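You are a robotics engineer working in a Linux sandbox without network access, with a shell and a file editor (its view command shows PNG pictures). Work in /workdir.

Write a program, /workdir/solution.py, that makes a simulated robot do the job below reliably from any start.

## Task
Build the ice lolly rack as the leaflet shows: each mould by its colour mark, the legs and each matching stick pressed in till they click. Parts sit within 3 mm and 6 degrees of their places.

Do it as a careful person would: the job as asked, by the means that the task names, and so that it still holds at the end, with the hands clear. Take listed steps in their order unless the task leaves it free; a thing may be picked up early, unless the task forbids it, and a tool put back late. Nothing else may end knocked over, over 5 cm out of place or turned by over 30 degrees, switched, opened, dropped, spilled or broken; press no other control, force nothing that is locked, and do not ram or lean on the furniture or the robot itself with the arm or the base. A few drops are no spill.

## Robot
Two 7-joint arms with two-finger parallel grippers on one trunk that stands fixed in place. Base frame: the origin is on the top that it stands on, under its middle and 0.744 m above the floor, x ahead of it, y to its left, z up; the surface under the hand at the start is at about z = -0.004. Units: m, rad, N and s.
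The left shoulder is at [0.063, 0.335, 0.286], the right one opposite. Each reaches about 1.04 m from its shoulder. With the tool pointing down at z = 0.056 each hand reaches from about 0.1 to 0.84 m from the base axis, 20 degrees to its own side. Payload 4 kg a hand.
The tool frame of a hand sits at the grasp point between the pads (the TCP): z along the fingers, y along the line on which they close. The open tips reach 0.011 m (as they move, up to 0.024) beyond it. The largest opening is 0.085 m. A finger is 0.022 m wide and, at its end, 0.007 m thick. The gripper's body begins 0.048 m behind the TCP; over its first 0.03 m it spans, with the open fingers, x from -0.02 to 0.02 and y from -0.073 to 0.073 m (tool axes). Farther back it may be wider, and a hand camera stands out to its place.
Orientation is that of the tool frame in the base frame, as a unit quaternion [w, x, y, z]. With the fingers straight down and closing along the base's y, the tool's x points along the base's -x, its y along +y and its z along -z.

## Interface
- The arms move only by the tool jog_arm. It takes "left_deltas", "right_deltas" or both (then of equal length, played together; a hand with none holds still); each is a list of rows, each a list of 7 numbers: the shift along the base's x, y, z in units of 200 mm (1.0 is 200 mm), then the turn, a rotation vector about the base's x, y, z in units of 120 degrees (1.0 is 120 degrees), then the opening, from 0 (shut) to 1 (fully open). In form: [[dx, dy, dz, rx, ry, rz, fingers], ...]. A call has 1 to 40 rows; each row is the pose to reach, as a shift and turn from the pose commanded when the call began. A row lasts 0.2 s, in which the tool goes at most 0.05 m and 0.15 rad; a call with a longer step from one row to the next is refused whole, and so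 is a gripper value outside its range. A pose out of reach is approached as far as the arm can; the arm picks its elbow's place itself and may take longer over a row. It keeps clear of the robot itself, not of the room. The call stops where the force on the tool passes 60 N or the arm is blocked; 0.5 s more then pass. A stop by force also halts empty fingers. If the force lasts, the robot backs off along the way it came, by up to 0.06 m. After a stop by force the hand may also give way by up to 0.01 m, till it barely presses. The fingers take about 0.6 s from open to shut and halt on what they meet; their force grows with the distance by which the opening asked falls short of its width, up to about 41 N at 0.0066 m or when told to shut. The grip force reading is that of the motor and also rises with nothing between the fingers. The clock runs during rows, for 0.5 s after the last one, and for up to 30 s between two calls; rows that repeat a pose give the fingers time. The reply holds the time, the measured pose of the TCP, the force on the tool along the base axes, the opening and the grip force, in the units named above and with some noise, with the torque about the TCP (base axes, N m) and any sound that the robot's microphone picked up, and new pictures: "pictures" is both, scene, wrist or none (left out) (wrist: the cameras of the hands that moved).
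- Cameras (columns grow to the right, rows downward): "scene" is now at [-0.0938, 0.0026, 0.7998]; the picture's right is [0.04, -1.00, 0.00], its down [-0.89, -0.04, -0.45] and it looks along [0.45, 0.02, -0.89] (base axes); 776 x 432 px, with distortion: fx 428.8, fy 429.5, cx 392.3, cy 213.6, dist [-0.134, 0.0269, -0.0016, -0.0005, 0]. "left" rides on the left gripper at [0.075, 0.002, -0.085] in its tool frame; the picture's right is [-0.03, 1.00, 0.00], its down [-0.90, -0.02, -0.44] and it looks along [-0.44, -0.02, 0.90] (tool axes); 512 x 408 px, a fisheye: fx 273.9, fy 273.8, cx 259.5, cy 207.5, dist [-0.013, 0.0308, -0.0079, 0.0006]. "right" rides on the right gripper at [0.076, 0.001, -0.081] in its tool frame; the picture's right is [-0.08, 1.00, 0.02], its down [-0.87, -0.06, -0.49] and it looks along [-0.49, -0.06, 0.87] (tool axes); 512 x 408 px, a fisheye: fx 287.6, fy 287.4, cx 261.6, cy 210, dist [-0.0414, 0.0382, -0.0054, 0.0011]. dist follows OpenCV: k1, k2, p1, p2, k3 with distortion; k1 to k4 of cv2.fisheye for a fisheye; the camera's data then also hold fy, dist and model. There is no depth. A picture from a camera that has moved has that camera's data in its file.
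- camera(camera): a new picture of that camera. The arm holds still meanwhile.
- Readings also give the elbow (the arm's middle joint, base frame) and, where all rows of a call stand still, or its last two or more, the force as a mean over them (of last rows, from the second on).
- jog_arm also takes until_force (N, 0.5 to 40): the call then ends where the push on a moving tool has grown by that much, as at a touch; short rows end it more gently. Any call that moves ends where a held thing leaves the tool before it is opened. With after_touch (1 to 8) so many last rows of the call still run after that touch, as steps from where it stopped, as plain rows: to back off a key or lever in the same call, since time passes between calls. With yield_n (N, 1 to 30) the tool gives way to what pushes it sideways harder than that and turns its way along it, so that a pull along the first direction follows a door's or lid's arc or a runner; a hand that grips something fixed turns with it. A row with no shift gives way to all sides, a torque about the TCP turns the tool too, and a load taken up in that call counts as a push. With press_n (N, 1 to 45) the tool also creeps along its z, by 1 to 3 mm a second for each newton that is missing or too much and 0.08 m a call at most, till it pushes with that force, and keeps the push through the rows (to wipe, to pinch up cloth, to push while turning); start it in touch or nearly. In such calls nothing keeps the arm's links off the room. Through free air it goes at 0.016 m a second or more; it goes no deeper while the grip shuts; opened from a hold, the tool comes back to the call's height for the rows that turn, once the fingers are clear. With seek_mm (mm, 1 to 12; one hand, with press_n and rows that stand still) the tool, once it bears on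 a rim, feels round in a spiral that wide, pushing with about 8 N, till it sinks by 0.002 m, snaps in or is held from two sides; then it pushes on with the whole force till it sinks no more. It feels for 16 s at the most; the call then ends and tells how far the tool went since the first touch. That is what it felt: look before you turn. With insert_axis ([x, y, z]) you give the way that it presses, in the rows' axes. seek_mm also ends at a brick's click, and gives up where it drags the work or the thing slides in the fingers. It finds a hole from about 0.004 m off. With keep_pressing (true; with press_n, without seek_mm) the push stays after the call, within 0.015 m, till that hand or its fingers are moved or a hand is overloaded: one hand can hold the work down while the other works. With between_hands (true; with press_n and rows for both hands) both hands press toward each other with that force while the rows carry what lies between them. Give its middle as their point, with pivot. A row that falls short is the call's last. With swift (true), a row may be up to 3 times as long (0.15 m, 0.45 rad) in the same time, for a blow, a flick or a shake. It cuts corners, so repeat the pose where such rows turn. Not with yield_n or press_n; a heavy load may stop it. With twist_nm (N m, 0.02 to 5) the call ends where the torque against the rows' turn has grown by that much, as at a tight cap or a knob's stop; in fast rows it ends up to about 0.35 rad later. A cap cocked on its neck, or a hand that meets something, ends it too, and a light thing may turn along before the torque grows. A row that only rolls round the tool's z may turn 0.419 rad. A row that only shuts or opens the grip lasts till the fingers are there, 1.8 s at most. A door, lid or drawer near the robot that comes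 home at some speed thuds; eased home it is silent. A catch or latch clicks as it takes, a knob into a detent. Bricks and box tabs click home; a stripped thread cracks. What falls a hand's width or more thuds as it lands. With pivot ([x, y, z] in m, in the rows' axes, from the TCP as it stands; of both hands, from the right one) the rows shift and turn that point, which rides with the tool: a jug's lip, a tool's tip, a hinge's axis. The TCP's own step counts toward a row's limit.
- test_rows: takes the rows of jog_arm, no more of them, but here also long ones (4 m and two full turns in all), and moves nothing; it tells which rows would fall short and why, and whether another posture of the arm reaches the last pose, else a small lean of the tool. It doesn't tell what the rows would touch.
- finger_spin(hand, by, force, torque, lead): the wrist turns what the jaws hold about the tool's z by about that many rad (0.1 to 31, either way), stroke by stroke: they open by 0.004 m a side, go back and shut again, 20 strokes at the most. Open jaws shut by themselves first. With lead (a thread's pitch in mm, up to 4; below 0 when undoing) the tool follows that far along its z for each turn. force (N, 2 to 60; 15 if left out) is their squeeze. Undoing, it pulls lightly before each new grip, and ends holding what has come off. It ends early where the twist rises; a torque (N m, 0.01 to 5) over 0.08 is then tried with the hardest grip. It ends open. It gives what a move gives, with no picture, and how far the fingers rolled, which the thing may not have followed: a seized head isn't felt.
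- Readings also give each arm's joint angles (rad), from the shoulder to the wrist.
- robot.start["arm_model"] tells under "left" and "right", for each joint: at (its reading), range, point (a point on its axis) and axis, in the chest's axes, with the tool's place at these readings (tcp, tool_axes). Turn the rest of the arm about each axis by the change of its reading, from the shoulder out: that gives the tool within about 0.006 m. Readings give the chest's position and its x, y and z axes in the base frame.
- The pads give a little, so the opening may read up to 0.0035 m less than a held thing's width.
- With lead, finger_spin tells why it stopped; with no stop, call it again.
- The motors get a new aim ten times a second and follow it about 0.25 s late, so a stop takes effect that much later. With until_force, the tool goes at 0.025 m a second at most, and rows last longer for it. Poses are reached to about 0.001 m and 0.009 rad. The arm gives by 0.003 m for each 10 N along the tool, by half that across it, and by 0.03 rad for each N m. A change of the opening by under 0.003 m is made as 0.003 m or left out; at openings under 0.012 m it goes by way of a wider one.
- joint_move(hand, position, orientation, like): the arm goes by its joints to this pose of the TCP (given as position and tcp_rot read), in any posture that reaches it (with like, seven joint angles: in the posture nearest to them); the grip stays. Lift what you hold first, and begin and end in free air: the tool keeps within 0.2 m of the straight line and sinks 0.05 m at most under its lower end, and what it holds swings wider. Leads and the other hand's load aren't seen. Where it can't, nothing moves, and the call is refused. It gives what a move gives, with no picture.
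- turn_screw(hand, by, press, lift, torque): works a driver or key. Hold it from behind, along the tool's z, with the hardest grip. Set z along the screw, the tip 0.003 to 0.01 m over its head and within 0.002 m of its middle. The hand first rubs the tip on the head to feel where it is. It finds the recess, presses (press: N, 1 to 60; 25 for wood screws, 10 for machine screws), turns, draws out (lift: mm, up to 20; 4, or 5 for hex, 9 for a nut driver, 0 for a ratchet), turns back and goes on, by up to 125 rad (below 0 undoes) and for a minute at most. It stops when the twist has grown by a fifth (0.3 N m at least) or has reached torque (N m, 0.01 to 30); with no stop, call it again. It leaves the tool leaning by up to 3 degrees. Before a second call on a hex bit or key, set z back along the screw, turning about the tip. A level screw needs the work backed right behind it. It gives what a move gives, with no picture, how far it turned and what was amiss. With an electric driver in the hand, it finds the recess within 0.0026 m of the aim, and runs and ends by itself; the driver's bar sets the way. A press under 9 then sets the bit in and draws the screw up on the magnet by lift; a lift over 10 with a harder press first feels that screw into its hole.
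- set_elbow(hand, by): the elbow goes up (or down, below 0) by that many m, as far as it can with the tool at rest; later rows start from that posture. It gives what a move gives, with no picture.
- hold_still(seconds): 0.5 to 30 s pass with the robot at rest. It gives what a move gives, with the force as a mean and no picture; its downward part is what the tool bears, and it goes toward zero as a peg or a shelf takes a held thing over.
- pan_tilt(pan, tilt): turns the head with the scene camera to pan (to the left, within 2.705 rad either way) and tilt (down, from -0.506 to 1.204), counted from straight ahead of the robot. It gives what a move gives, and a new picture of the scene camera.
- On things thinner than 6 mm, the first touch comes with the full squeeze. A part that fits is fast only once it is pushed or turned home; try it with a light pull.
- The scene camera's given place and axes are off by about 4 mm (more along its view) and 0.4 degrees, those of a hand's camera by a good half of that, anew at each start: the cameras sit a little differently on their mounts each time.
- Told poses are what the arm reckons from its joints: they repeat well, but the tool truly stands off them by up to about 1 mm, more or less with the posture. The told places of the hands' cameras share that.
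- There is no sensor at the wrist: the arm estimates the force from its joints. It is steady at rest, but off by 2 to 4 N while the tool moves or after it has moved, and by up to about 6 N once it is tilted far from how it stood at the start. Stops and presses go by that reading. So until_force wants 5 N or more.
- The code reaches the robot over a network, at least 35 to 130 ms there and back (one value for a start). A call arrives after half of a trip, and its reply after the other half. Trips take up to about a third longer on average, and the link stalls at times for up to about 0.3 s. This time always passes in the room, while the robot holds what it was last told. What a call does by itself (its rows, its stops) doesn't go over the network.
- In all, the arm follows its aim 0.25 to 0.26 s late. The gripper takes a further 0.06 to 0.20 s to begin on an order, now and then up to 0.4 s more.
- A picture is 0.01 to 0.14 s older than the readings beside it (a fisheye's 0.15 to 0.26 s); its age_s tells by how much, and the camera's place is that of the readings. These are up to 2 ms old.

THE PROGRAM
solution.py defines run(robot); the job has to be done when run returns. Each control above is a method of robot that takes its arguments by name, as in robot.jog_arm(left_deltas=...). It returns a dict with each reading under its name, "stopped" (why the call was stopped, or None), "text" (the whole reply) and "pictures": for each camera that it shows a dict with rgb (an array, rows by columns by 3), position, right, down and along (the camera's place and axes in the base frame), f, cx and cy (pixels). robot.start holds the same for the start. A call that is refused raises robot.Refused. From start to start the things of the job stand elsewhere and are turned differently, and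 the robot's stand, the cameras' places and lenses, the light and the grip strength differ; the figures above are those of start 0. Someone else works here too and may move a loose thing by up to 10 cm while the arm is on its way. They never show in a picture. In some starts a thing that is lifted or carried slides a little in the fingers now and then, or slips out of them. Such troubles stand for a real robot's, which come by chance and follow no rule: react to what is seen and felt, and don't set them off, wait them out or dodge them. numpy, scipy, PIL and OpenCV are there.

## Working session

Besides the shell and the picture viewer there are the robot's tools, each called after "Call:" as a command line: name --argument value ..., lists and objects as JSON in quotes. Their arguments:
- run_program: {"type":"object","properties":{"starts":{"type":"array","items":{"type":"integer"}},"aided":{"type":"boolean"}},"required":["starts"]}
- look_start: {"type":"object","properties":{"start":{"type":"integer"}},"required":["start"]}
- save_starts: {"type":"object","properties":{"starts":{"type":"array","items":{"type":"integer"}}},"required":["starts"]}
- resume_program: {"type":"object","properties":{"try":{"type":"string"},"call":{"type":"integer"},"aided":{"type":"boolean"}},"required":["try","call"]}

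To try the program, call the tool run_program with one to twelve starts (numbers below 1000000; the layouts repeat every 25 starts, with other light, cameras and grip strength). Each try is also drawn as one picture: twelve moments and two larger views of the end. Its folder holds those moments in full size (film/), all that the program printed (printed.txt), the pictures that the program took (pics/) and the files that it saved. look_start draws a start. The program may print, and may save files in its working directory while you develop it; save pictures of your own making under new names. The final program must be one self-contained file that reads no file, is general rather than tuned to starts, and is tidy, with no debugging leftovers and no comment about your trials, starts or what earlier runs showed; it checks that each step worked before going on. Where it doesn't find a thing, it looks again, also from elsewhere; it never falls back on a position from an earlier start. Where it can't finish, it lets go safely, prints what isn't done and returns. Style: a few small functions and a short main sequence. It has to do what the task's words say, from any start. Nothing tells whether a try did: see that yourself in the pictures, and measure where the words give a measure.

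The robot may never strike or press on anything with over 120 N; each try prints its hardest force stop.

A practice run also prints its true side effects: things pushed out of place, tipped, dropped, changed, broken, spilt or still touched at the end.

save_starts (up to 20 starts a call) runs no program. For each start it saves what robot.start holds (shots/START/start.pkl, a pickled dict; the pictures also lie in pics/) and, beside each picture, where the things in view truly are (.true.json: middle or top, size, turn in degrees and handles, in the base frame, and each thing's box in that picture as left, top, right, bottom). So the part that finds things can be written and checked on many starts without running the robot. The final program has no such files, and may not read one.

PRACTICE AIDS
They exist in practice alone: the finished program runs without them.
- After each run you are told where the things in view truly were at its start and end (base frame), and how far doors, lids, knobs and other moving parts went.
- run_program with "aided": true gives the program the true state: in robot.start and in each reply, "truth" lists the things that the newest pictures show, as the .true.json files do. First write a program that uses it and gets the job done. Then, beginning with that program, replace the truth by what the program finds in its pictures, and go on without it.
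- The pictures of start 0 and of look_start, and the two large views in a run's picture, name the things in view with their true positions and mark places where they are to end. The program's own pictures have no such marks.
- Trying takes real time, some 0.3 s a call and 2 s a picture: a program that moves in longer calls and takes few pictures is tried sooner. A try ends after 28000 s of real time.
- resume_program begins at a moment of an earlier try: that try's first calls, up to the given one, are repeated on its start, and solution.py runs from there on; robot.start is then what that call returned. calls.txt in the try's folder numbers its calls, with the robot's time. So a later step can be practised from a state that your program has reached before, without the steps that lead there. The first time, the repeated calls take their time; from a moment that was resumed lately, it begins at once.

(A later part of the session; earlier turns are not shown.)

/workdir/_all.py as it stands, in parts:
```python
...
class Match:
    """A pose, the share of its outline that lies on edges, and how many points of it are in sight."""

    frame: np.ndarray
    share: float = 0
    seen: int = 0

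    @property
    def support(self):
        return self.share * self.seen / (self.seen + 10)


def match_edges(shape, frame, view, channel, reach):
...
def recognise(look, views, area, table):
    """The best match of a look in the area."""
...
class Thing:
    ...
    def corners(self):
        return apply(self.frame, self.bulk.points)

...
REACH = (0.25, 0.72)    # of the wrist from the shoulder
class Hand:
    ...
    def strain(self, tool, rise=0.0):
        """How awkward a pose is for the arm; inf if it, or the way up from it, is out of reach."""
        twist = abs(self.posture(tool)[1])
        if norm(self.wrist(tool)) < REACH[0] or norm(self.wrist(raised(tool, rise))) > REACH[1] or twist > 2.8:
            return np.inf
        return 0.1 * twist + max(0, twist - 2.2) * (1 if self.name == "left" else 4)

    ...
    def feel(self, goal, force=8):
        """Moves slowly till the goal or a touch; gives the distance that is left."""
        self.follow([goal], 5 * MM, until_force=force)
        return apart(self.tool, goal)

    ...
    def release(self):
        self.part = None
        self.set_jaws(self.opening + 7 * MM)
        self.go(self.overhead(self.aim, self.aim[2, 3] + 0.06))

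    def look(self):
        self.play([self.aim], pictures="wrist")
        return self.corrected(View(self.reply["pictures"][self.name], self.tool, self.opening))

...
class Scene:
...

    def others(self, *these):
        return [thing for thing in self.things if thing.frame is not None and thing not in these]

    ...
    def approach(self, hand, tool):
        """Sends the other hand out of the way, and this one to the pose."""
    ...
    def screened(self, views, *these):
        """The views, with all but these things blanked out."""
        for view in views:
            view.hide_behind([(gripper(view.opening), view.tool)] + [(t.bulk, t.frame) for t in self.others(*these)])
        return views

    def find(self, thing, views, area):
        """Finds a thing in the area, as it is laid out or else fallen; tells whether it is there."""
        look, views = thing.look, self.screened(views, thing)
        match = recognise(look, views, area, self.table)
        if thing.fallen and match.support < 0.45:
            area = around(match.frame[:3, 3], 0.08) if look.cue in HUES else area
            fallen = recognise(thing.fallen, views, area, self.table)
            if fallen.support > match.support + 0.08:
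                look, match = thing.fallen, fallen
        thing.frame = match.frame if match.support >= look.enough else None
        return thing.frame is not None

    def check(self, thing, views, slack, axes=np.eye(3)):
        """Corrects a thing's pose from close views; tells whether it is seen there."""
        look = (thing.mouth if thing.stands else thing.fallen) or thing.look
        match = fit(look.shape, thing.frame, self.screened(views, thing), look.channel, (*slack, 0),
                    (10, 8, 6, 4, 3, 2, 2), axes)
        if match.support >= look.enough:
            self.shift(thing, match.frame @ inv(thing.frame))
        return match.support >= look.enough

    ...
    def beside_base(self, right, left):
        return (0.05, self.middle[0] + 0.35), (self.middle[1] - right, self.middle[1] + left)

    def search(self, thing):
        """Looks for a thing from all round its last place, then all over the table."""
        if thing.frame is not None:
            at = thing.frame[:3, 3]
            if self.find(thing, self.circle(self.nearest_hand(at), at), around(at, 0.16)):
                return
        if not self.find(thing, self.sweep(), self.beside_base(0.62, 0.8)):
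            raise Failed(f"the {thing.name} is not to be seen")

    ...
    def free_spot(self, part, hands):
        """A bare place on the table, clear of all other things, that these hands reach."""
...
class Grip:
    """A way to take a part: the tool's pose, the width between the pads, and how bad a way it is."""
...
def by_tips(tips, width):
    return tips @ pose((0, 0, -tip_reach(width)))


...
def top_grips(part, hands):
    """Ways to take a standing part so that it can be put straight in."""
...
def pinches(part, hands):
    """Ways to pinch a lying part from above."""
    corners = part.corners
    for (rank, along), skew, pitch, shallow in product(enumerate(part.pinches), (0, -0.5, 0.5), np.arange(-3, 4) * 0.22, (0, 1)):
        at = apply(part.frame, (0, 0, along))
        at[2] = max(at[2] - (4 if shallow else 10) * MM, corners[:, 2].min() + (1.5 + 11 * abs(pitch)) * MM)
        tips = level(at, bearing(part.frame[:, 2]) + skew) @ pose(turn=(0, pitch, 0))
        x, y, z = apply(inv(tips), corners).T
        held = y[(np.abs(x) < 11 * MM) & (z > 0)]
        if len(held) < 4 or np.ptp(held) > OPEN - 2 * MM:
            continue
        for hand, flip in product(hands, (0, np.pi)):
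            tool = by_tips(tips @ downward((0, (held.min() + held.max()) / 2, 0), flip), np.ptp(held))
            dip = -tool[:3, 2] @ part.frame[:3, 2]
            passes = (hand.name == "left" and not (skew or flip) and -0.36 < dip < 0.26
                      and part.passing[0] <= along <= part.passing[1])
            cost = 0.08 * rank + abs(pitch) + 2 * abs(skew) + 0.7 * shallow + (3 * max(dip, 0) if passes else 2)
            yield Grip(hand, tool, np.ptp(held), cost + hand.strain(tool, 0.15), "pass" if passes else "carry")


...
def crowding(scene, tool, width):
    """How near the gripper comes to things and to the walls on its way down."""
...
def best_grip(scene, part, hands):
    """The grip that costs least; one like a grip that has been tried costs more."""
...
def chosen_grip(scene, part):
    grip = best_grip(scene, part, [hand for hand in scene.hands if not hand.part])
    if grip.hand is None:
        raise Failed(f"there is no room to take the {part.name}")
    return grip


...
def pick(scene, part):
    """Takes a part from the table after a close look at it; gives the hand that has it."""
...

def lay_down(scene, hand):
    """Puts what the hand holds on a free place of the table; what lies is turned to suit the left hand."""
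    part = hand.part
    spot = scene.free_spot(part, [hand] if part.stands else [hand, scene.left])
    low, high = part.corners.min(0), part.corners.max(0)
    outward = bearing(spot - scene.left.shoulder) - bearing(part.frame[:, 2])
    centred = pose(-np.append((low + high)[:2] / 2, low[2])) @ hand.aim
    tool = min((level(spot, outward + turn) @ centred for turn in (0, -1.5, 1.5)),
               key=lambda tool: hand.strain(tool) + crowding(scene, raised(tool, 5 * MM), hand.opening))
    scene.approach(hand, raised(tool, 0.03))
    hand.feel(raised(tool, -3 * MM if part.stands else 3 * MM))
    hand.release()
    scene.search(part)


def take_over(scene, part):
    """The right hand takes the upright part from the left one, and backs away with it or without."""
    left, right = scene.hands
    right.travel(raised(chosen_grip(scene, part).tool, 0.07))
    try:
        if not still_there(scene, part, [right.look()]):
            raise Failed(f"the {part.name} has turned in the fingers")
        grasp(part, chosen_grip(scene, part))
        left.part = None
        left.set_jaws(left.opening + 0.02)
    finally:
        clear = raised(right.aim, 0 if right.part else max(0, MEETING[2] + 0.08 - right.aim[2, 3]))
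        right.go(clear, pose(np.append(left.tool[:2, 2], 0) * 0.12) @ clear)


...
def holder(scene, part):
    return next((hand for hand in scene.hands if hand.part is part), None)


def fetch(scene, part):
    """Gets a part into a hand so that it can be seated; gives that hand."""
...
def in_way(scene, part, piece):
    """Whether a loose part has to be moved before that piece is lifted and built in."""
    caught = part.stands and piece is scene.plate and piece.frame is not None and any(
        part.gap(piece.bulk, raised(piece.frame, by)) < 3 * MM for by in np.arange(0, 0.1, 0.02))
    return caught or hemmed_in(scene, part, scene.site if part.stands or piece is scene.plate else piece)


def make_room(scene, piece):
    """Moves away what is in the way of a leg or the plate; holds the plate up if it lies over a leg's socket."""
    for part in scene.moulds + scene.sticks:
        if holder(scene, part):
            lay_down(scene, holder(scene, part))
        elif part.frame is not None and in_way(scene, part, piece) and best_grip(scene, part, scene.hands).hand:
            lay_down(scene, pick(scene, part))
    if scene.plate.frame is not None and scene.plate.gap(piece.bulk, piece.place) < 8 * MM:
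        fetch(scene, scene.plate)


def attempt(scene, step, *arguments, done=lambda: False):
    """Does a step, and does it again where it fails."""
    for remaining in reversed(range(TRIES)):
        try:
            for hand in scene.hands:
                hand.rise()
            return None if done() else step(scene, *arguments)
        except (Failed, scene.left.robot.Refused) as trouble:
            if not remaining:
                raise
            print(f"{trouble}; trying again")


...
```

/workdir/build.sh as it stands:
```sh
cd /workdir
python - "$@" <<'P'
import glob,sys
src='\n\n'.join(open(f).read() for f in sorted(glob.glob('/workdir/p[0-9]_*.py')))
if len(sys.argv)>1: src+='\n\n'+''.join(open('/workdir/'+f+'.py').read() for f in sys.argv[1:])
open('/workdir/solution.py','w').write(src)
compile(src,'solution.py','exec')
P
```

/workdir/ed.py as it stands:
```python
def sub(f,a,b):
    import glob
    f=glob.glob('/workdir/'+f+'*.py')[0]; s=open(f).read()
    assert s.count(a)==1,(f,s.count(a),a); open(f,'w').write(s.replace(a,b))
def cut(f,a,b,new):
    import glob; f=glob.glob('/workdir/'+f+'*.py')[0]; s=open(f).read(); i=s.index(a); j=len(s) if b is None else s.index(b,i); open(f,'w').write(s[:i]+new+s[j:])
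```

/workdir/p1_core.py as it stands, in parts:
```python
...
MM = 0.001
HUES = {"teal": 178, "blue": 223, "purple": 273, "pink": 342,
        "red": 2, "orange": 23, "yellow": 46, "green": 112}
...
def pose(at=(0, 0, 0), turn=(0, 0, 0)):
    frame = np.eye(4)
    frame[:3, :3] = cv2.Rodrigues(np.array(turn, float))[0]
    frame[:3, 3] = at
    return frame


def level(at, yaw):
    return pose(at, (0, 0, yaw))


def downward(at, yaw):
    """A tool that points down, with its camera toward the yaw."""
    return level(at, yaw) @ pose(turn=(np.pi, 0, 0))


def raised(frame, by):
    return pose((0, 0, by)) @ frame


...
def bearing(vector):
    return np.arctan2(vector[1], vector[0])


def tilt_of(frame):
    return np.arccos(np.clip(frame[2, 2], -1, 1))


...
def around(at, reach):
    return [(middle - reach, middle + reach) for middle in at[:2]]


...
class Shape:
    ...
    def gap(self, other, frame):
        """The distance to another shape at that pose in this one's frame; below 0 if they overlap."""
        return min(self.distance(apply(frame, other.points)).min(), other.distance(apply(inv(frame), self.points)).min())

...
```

```bash
cd /workdir && python - <<'E'
from ed import sub
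sub('p5_','self.base.enough','self.base.look.enough')
E
cat > off.sh <<'E'
# off.sh script starts... : runs script on two cores
s=$1; shift; a=""; b=""; k=0; for x in "$@"; do if [ $((k%2)) = 0 ]; then a="$a $x"; else b="$b $x"; fi; k=$((k+1)); done
python -c "import dev"; (OMP_NUM_THREADS=1 python $s $a > a.txt 2>&1 & OMP_NUM_THREADS=1 python $s $b > b.txt 2>&1; wait); for f in a.txt b.txt; do if grep -q Traceback $f; then tail -7 $f; else grep -v REACH $f; fi; done
E
sh off.sh sv.py 100 101 102 103 104 105; sh off.sh dry.py 100 101 102 103 104 105
```

```text
100 table err 1.1 size err -0.003 purM:0.34,0.36/3mm pinM:0.40,0.44/2mm yelS:0.35,0.40/2mm
102 table err 0.6 size err 0.001 teaM:0.42,0.45/1mm purM:0.36,0.39/1mm
104 table err 0.5 size err 0.000 purM:0.44,0.45/2mm redM:0.44,0.45/4mm
101 table err -0.8 size err -0.004 bluM:0.41,0.48/1mm purM:0.42,0.48/1mm oraM:0.38,0.41/1mm
103 table err -0.6 size err 0.005 bluM:0.39,0.39/2mm purM:0.38,0.39/4mm pinM:0.40,0.42/3mm redM:0.36,0.36/3mm oraM:0.40,0.43/2mm
105 table err -0.9 size err 0.000 teaM:0.39,0.42/3mm purM:0.38,0.40/2mm redM:0.34,0.39/3mm greM:0.45,0.46/2mm
100 [ 0.3447 -0.0757 -0.0029]
   pink stick right carry (294.6,104.6,24.3 yaw 11.3 tilt 167.4) w 57 cost 2.99 crowd 0.28 twist -0.9 at [ -0. -12.  26.] rack 0
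     laid (162.3,-57.7,18.7 yaw 14.6 tilt 106.8) gap 41
there is no room to take the orange stick; trying again
there is no room to take the orange stick; trying again
there is no room to take the orange stick; trying again
there is no room to take the orange stick; trying again
there is no room to take the orange stick; trying again
stopped, as there is no room to take the orange stick; not built in: plate, teal mould, blue mould, purple mould, pink mould, red mould, orange mould, yellow mould, green mould, teal stick, blue stick, purple stick, pink stick, red stick, orange stick, yellow stick, green stick
     laid (497.5,-144.3,43.0 yaw -133.6 tilt 19.5) gap -46
102 [ 0.3593 -0.136  -0.0084]
104 [ 0.3131 -0.0502 -0.0065]
     laid (162.0,49.8,92.1 yaw -157.3 tilt 0.0) gap 55
     laid (495.5,483.6,13.6 yaw 109.1 tilt 106.1) gap 42
101 [ 0.3548  0.112  -0.0028]
   purple stick left carry (537.0,449.7,22.2 yaw -50.1 tilt 180.0) w 21 cost 2.69 crowd 0.01 twist -1.1 at [-0. -4. 37.] rack 13
     laid (550.2,637.8,17.6 yaw 36.7 tilt 108.6) gap 68
   pink stick right carry (286.4,313.6,30.4 yaw -10.3 tilt 180.0) w 20 cost 2.82 crowd 0.20 twist -1.4 at [-0. -6. 30.] rack 14
     laid (179.7,74.3,18.4 yaw -60.1 tilt 109.9) gap 43
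103 [ 0.3727  0.1356 -0.0056]
   blue stick left carry (413.8,619.2,22.1 yaw 63.7 tilt 154.8) w 22 cost 2.91 crowd 0.02 twist 0.4 at [ 0. -5. 22.] rack 12
     laid (310.0,675.1,15.7 yaw 143.8 tilt 107.9) gap 35
   pink stick left pass (371.1,287.3,54.6 yaw 89.9 tilt 180.0) w 14 cost 1.80 crowd 0.68 twist 1.7 at [ -0.  -3. -53.] rack 14
   yellow stick left carry (452.7,623.4,20.2 yaw -44.3 tilt 180.0) w 22 cost 2.62 crowd 0.00 twist -1.4 at [ 0. -7. 32.] rack 17
     laid (312.9,663.3,15.8 yaw 57.9 tilt 108.1) gap 45
105 [ 0.3459 -0.159  -0.0099]
   orange stick right carry (514.7,-66.5,27.3 yaw 153.5 tilt 180.0) w 15 cost 2.56 crowd 0.02 twist 2.2 at [  0.  -9. -64.] rack 2
     laid (195.1,-79.7,10.5 yaw 102.4 tilt 94.2) gap 25
   blue stick left carry (409.5,344.9,14.0 yaw 60.9 tilt 180.0) w 24 cost 2.58 crowd 0.00 twist 1.0 at [ 0. -7. 34.] rack 12
     laid (506.9,374.8,11.6 yaw 95.0 tilt 106.4) gap 57
   purple stick left carry (608.8,176.1,14.0 yaw -14.0 tilt 180.0) w 24 cost 2.48 crowd 0.00 twist 0.0 at [-0. -7. 35.] rack 13
     laid (507.1,376.5,12.5 yaw 95.0 tilt 107.6) gap 59
   pink stick left carry (311.3,79.1,20.6 yaw -30.1 tilt 180.0) w 24 cost 2.51 crowd 0.00 twist 0.3 at [ 0. -7. 34.] rack 14
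     laid (165.6,-206.5,11.9 yaw -74.2 tilt 106.8) gap 33
```

```bash
cd /workdir && cat > /tmp/e.py <<'E'
from ed import sub,cut
sub('p6_','np.abs(x) < 11 * MM','np.abs(x) < 7 * MM')
cut('p5_','    def find(','    def check(','''    def find(self, thing, views, area, may_have_fallen=False):
        """Finds a thing in the area; tells whether it is there."""
        look, views = thing.look, self.screened(views, thing)
        match = recognise(look, views, area, self.table)
        if may_have_fallen and thing.fallen and match.support < 0.45:
            area = around(match.frame[:3, 3], 0.08) if look.cue in HUES else area
            fallen = recognise(thing.fallen, views, area, self.table)
            if fallen.support > 1.3 * match.support:
                look, match = thing.fallen, fallen
        thing.frame = match.frame if match.support >= look.enough else None
        return thing.frame is not None

''')
sub('p5_','around(at, 0.16)):','around(at, 0.16), True):')
sub('p5_','self.beside_base(0.62, 0.8)):','self.beside_base(0.62, 0.8), True):')
cut('p7_','def make_room','def attempt','''def make_room(scene, piece):
    """Moves away what is in the way of a leg or the plate; holds the plate up if it lies over the leg's socket."""
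    plate = scene.plate
    covered = plate.frame is not None and plate.gap(piece.bulk, piece.place) < 8 * MM
    for part in scene.moulds + scene.sticks:
        if holder(scene, part):
            lay_down(scene, holder(scene, part))
        elif part.frame is not None and in_way(scene, part, plate if covered else piece):
            if best_grip(scene, part, scene.free_hands).hand:
                lay_down(scene, pick(scene, part))
    if covered:
        fetch(scene, plate)


''')
sub('p7_','best_grip(scene, part, [hand for hand in scene.hands if not hand.part])','best_grip(scene, part, scene.free_hands)')
sub('p6_','best_grip(scene, part, [hand for hand in scene.hands if not hand.part])','best_grip(scene, part, scene.free_hands)')
sub('p5_','''    def others(self''','''    @property
    def free_hands(self):
        return [hand for hand in self.hands if not hand.part]

    def others(self''')
cut('p7_','def lay_down','def take_over','''def resting_pose(scene, hand):
    """The tool's pose that sets its part on a free place; what lies is turned to suit the left hand."""
    part = hand.part
    if part is scene.plate:
        return part.tried[-1]
    spot = scene.free_spot(part, [hand] if part.stands else [hand, scene.left])
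    low, high = part.corners.min(0), part.corners.max(0)
    outward = bearing(spot - scene.left.shoulder) - bearing(part.frame[:, 2])
    centred = pose(-np.append((low + high)[:2] / 2, low[2])) @ hand.aim
    return min((level(spot, outward + turn) @ centred for turn in (0, -1.5, 1.5)),
               key=lambda tool: hand.strain(tool) + crowding(scene, raised(tool, 5 * MM), hand.opening))


def lay_down(scene, hand):
    """Puts down what the hand holds, and looks how it has come to rest."""
    part, tool = hand.part, resting_pose(scene, hand)
    scene.approach(hand, raised(tool, 0.03))
    hand.feel(raised(tool, -3 * MM if part.stands else 3 * MM))
    hand.release()
    scene.search(part)


''')
E
PYTHONPATH=. python /tmp/e.py; sh off.sh dry.py 100 104; sh build.sh debug
```

```text
100 [ 0.3447 -0.0757 -0.0029]
   pink stick right carry (310.5,107.3,28.9 yaw 11.3 tilt 180.0) w 60 cost 3.05 crowd 0.00 twist -0.8 at [  0. -14.   4.] rack 0
     laid (162.3,-57.7,18.7 yaw 14.6 tilt 106.8) gap 41
   orange stick right carry (496.2,67.7,22.3 yaw 155.4 tilt 180.0) w 21 cost 5.51 crowd 2.31 twist 2.0 at [  2.  -7. -42.] rack 1
     laid (491.8,-64.4,19.1 yaw 132.1 tilt 75.2) gap 10
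   orange stick left carry (507.1,-50.5,38.8 yaw -137.9 tilt 180.0) w 24 cost 2.59 crowd 0.02 twist -1.7 at [ 0. -9. 19.] rack 16
     laid (170.7,-58.4,19.1 yaw 100.1 tilt 75.2) gap 39
   yellow stick left carry (496.2,355.0,48.3 yaw 15.5 tilt 180.0) w 24 cost 2.57 crowd 0.06 twist 0.2 at [ 0. -9. 30.] rack 17
     laid (161.4,-69.5,19.5 yaw 14.2 tilt 74.8) gap 53
104 [ 0.3131 -0.0502 -0.0065]
     laid (162.0,49.8,92.1 yaw -157.3 tilt 0.0) gap 55
     laid (495.5,483.6,13.6 yaw 109.1 tilt 106.1) gap 42
```

```bash
cd /workdir && cat > /tmp/e.py <<'E'
from ed import sub,cut
sub('p6_','def squared(hold):','''def brim_pinches(part, hands):
    """Ways to pinch a lying part's brim by its faces, for which no room is needed beside it."""
    axis = part.frame[:3, 2]
    tips = level(part.frame[:3, 3], bearing(axis)) @ pose(turn=(0, tilt_of(part.frame) - np.pi / 2, 0))
    for hand, flip, pitch in product(hands if part.brim else (), (-np.pi / 2, np.pi / 2), (0, -0.2, 0.2)):
        tool = by_tips(tips @ downward((-MM, 0, part.brim), flip) @ pose(turn=(0, pitch, 0)), part.brim)
        yield Grip(hand, tool, part.brim, 0.9 + abs(pitch) + CARRY[hand.name] + hand.strain(tool, 0.15), "carry")


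def squared(hold):''')
sub('p6_','hold[:3, :2].T','hold[:3, :3].T')
sub('p6_','if passes else 2)','if passes else CARRY[hand.name])')
sub('p6_','''than what they take
''','''than what they take
CARRY = {"left": 2, "right": 2.4}   # the cost of a grip that only serves to lay a part down elsewhere
''')
sub('p6_','''    for grip in sorted((top_grips if part.stands else pinches)(part, hands), key''','''    grips = top_grips(part, hands) if part.stands else [*pinches(part, hands), *brim_pinches(part, hands)]
    for grip in sorted(grips, key''')
sub('p3_','''    turns: tuple = (0, np.pi) ''','''    brim: float = 0.0           # the thickness of one that stands up when it lies
    turns: tuple = (0, np.pi) ''')
sub('p3_','passing=(-62 * mm, -25 * mm), clicks','passing=(-62 * mm, -25 * mm), brim=8 * mm, clicks')
sub('p5_','(reach < 0.6)','(reach < 0.64)')
sub('p7_','max(before.cost + 1, 3)','max(before.cost + 0.5, 3.5)')
E
PYTHONPATH=. python /tmp/e.py; sh off.sh sv.py 100 101 102 103 104 105;  sh off.sh dry.py 100 101 102 103 104 105; sh build.sh debug
```

```text
100 table err 1.1 size err -0.003
102 table err 0.6 size err 0.001
104 table err 0.5 size err 0.000
101 table err -0.8 size err -0.004
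103 table err -0.6 size err 0.005
105 table err -0.9 size err 0.000
100 [ 0.3447 -0.0757 -0.0029]
   orange stick left carry (465.9,66.5,46.7 yaw -86.0 tilt 166.6) w 9 cost 3.35 crowd 0.35 twist -0.9 at [-1.  9. -1.] rack 1
     laid (151.8,-50.3,18.2 yaw -72.6 tilt 76.6) gap 37
   pink stick right carry (302.0,105.6,52.1 yaw 101.3 tilt 163.2) w 9 cost 3.62 crowd 0.25 twist 0.7 at [-0.  9. -1.] rack 14
     laid (494.7,-66.9,18.7 yaw 132.1 tilt 106.8) gap 1
   yellow stick left carry (496.2,355.0,48.3 yaw 15.5 tilt 180.0) w 24 cost 2.57 crowd 0.06 twist 0.2 at [ 0. -9. 30.] rack 17
     laid (161.4,-69.5,19.5 yaw 14.2 tilt 74.8) gap 53
102 [ 0.3593 -0.136  -0.0084]
104 [ 0.3131 -0.0502 -0.0065]
     laid (162.0,49.8,92.1 yaw -157.3 tilt 0.0) gap 55
     laid (495.5,483.6,13.6 yaw 109.1 tilt 106.1) gap 42
101 [ 0.3548  0.112  -0.0028]
   purple stick left carry (537.0,449.7,22.2 yaw -50.1 tilt 180.0) w 21 cost 2.69 crowd 0.01 twist -1.1 at [-0. -4. 37.] rack 13
     laid (550.2,637.8,17.6 yaw 36.7 tilt 108.6) gap 68
   pink stick left carry (284.7,313.9,32.2 yaw -10.3 tilt 167.4) w 20 cost 3.19 crowd 0.40 twist -0.1 at [-0. -2. 36.] rack 14
     laid (552.4,638.4,18.4 yaw 36.7 tilt 109.9) gap 69
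103 [ 0.3727  0.1356 -0.0056]
   blue stick left carry (413.8,619.2,22.1 yaw 63.7 tilt 154.8) w 22 cost 2.91 crowd 0.02 twist 0.4 at [ 0. -5. 22.] rack 12
     laid (310.0,675.1,15.7 yaw 143.8 tilt 107.9) gap 35
   pink stick left pass (371.1,287.3,54.6 yaw 89.9 tilt 180.0) w 14 cost 1.80 crowd 0.68 twist 1.7 at [ -0.  -3. -53.] rack 14
   yellow stick left carry (452.7,623.4,20.2 yaw -44.3 tilt 180.0) w 22 cost 2.62 crowd 0.00 twist -1.4 at [ 0. -7. 32.] rack 17
     laid (312.9,663.3,15.8 yaw 57.9 tilt 108.1) gap 45
105 [ 0.3459 -0.159  -0.0099]
   orange stick right carry (514.7,-66.5,27.3 yaw 153.5 tilt 180.0) w 15 cost 2.96 crowd 0.02 twist 2.2 at [  0.  -9. -64.] rack 2
     laid (195.1,-79.7,10.5 yaw 102.4 tilt 94.2) gap 25
   blue stick left carry (409.5,344.9,14.0 yaw 60.9 tilt 180.0) w 24 cost 2.58 crowd 0.00 twist 1.0 at [ 0. -7. 34.] rack 12
     laid (506.9,374.8,11.6 yaw 95.0 tilt 106.4) gap 57
   purple stick left carry (608.8,176.1,14.0 yaw -14.0 tilt 180.0) w 24 cost 2.48 crowd 0.00 twist 0.0 at [-0. -7. 35.] rack 13
     laid (507.1,376.5,12.5 yaw 95.0 tilt 107.6) gap 59
   pink stick left carry (311.3,79.1,20.6 yaw -30.1 tilt 180.0) w 24 cost 2.51 crowd 0.00 twist 0.3 at [ 0. -7. 34.] rack 14
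     laid (165.6,-206.5,11.9 yaw -74.2 tilt 106.8) gap 33
```

```bash
cd /workdir && python - <<'E'
from ed import sub
sub('p5_','np.minimum(room, 0.08) - 0.01 * norm(self.spots - part.frame[:3, 3], axis=1)','np.minimum(room, 0.05 + room / 5) + 0.03 * hands[0].side * self.spots[:, 1]')
E
sh off.sh dry.py 100 104; sh build.sh debug
```

```text
100 [ 0.3447 -0.0757 -0.0029]
   orange stick left carry (465.9,66.5,46.7 yaw -86.0 tilt 166.6) w 9 cost 3.35 crowd 0.35 twist -0.9 at [-1.  9. -1.] rack 1
     laid (465.5,470.4,18.2 yaw 22.8 tilt 76.6) gap 26
   pink stick right carry (302.0,105.6,52.1 yaw 101.3 tilt 163.2) w 9 cost 3.62 crowd 0.25 twist 0.7 at [-0.  9. -1.] rack 14
     laid (171.9,-60.3,18.7 yaw 100.1 tilt 106.8) gap 45
   yellow stick left carry (496.2,355.0,48.3 yaw 15.5 tilt 180.0) w 24 cost 2.57 crowd 0.06 twist 0.2 at [ 0. -9. 30.] rack 17
     laid (471.8,480.6,19.5 yaw 110.0 tilt 74.8) gap 50
104 [ 0.3131 -0.0502 -0.0065]
     laid (162.0,49.8,92.1 yaw -157.3 tilt 0.0) gap 55
     laid (302.7,498.0,13.6 yaw 124.5 tilt 106.1) gap 35
```

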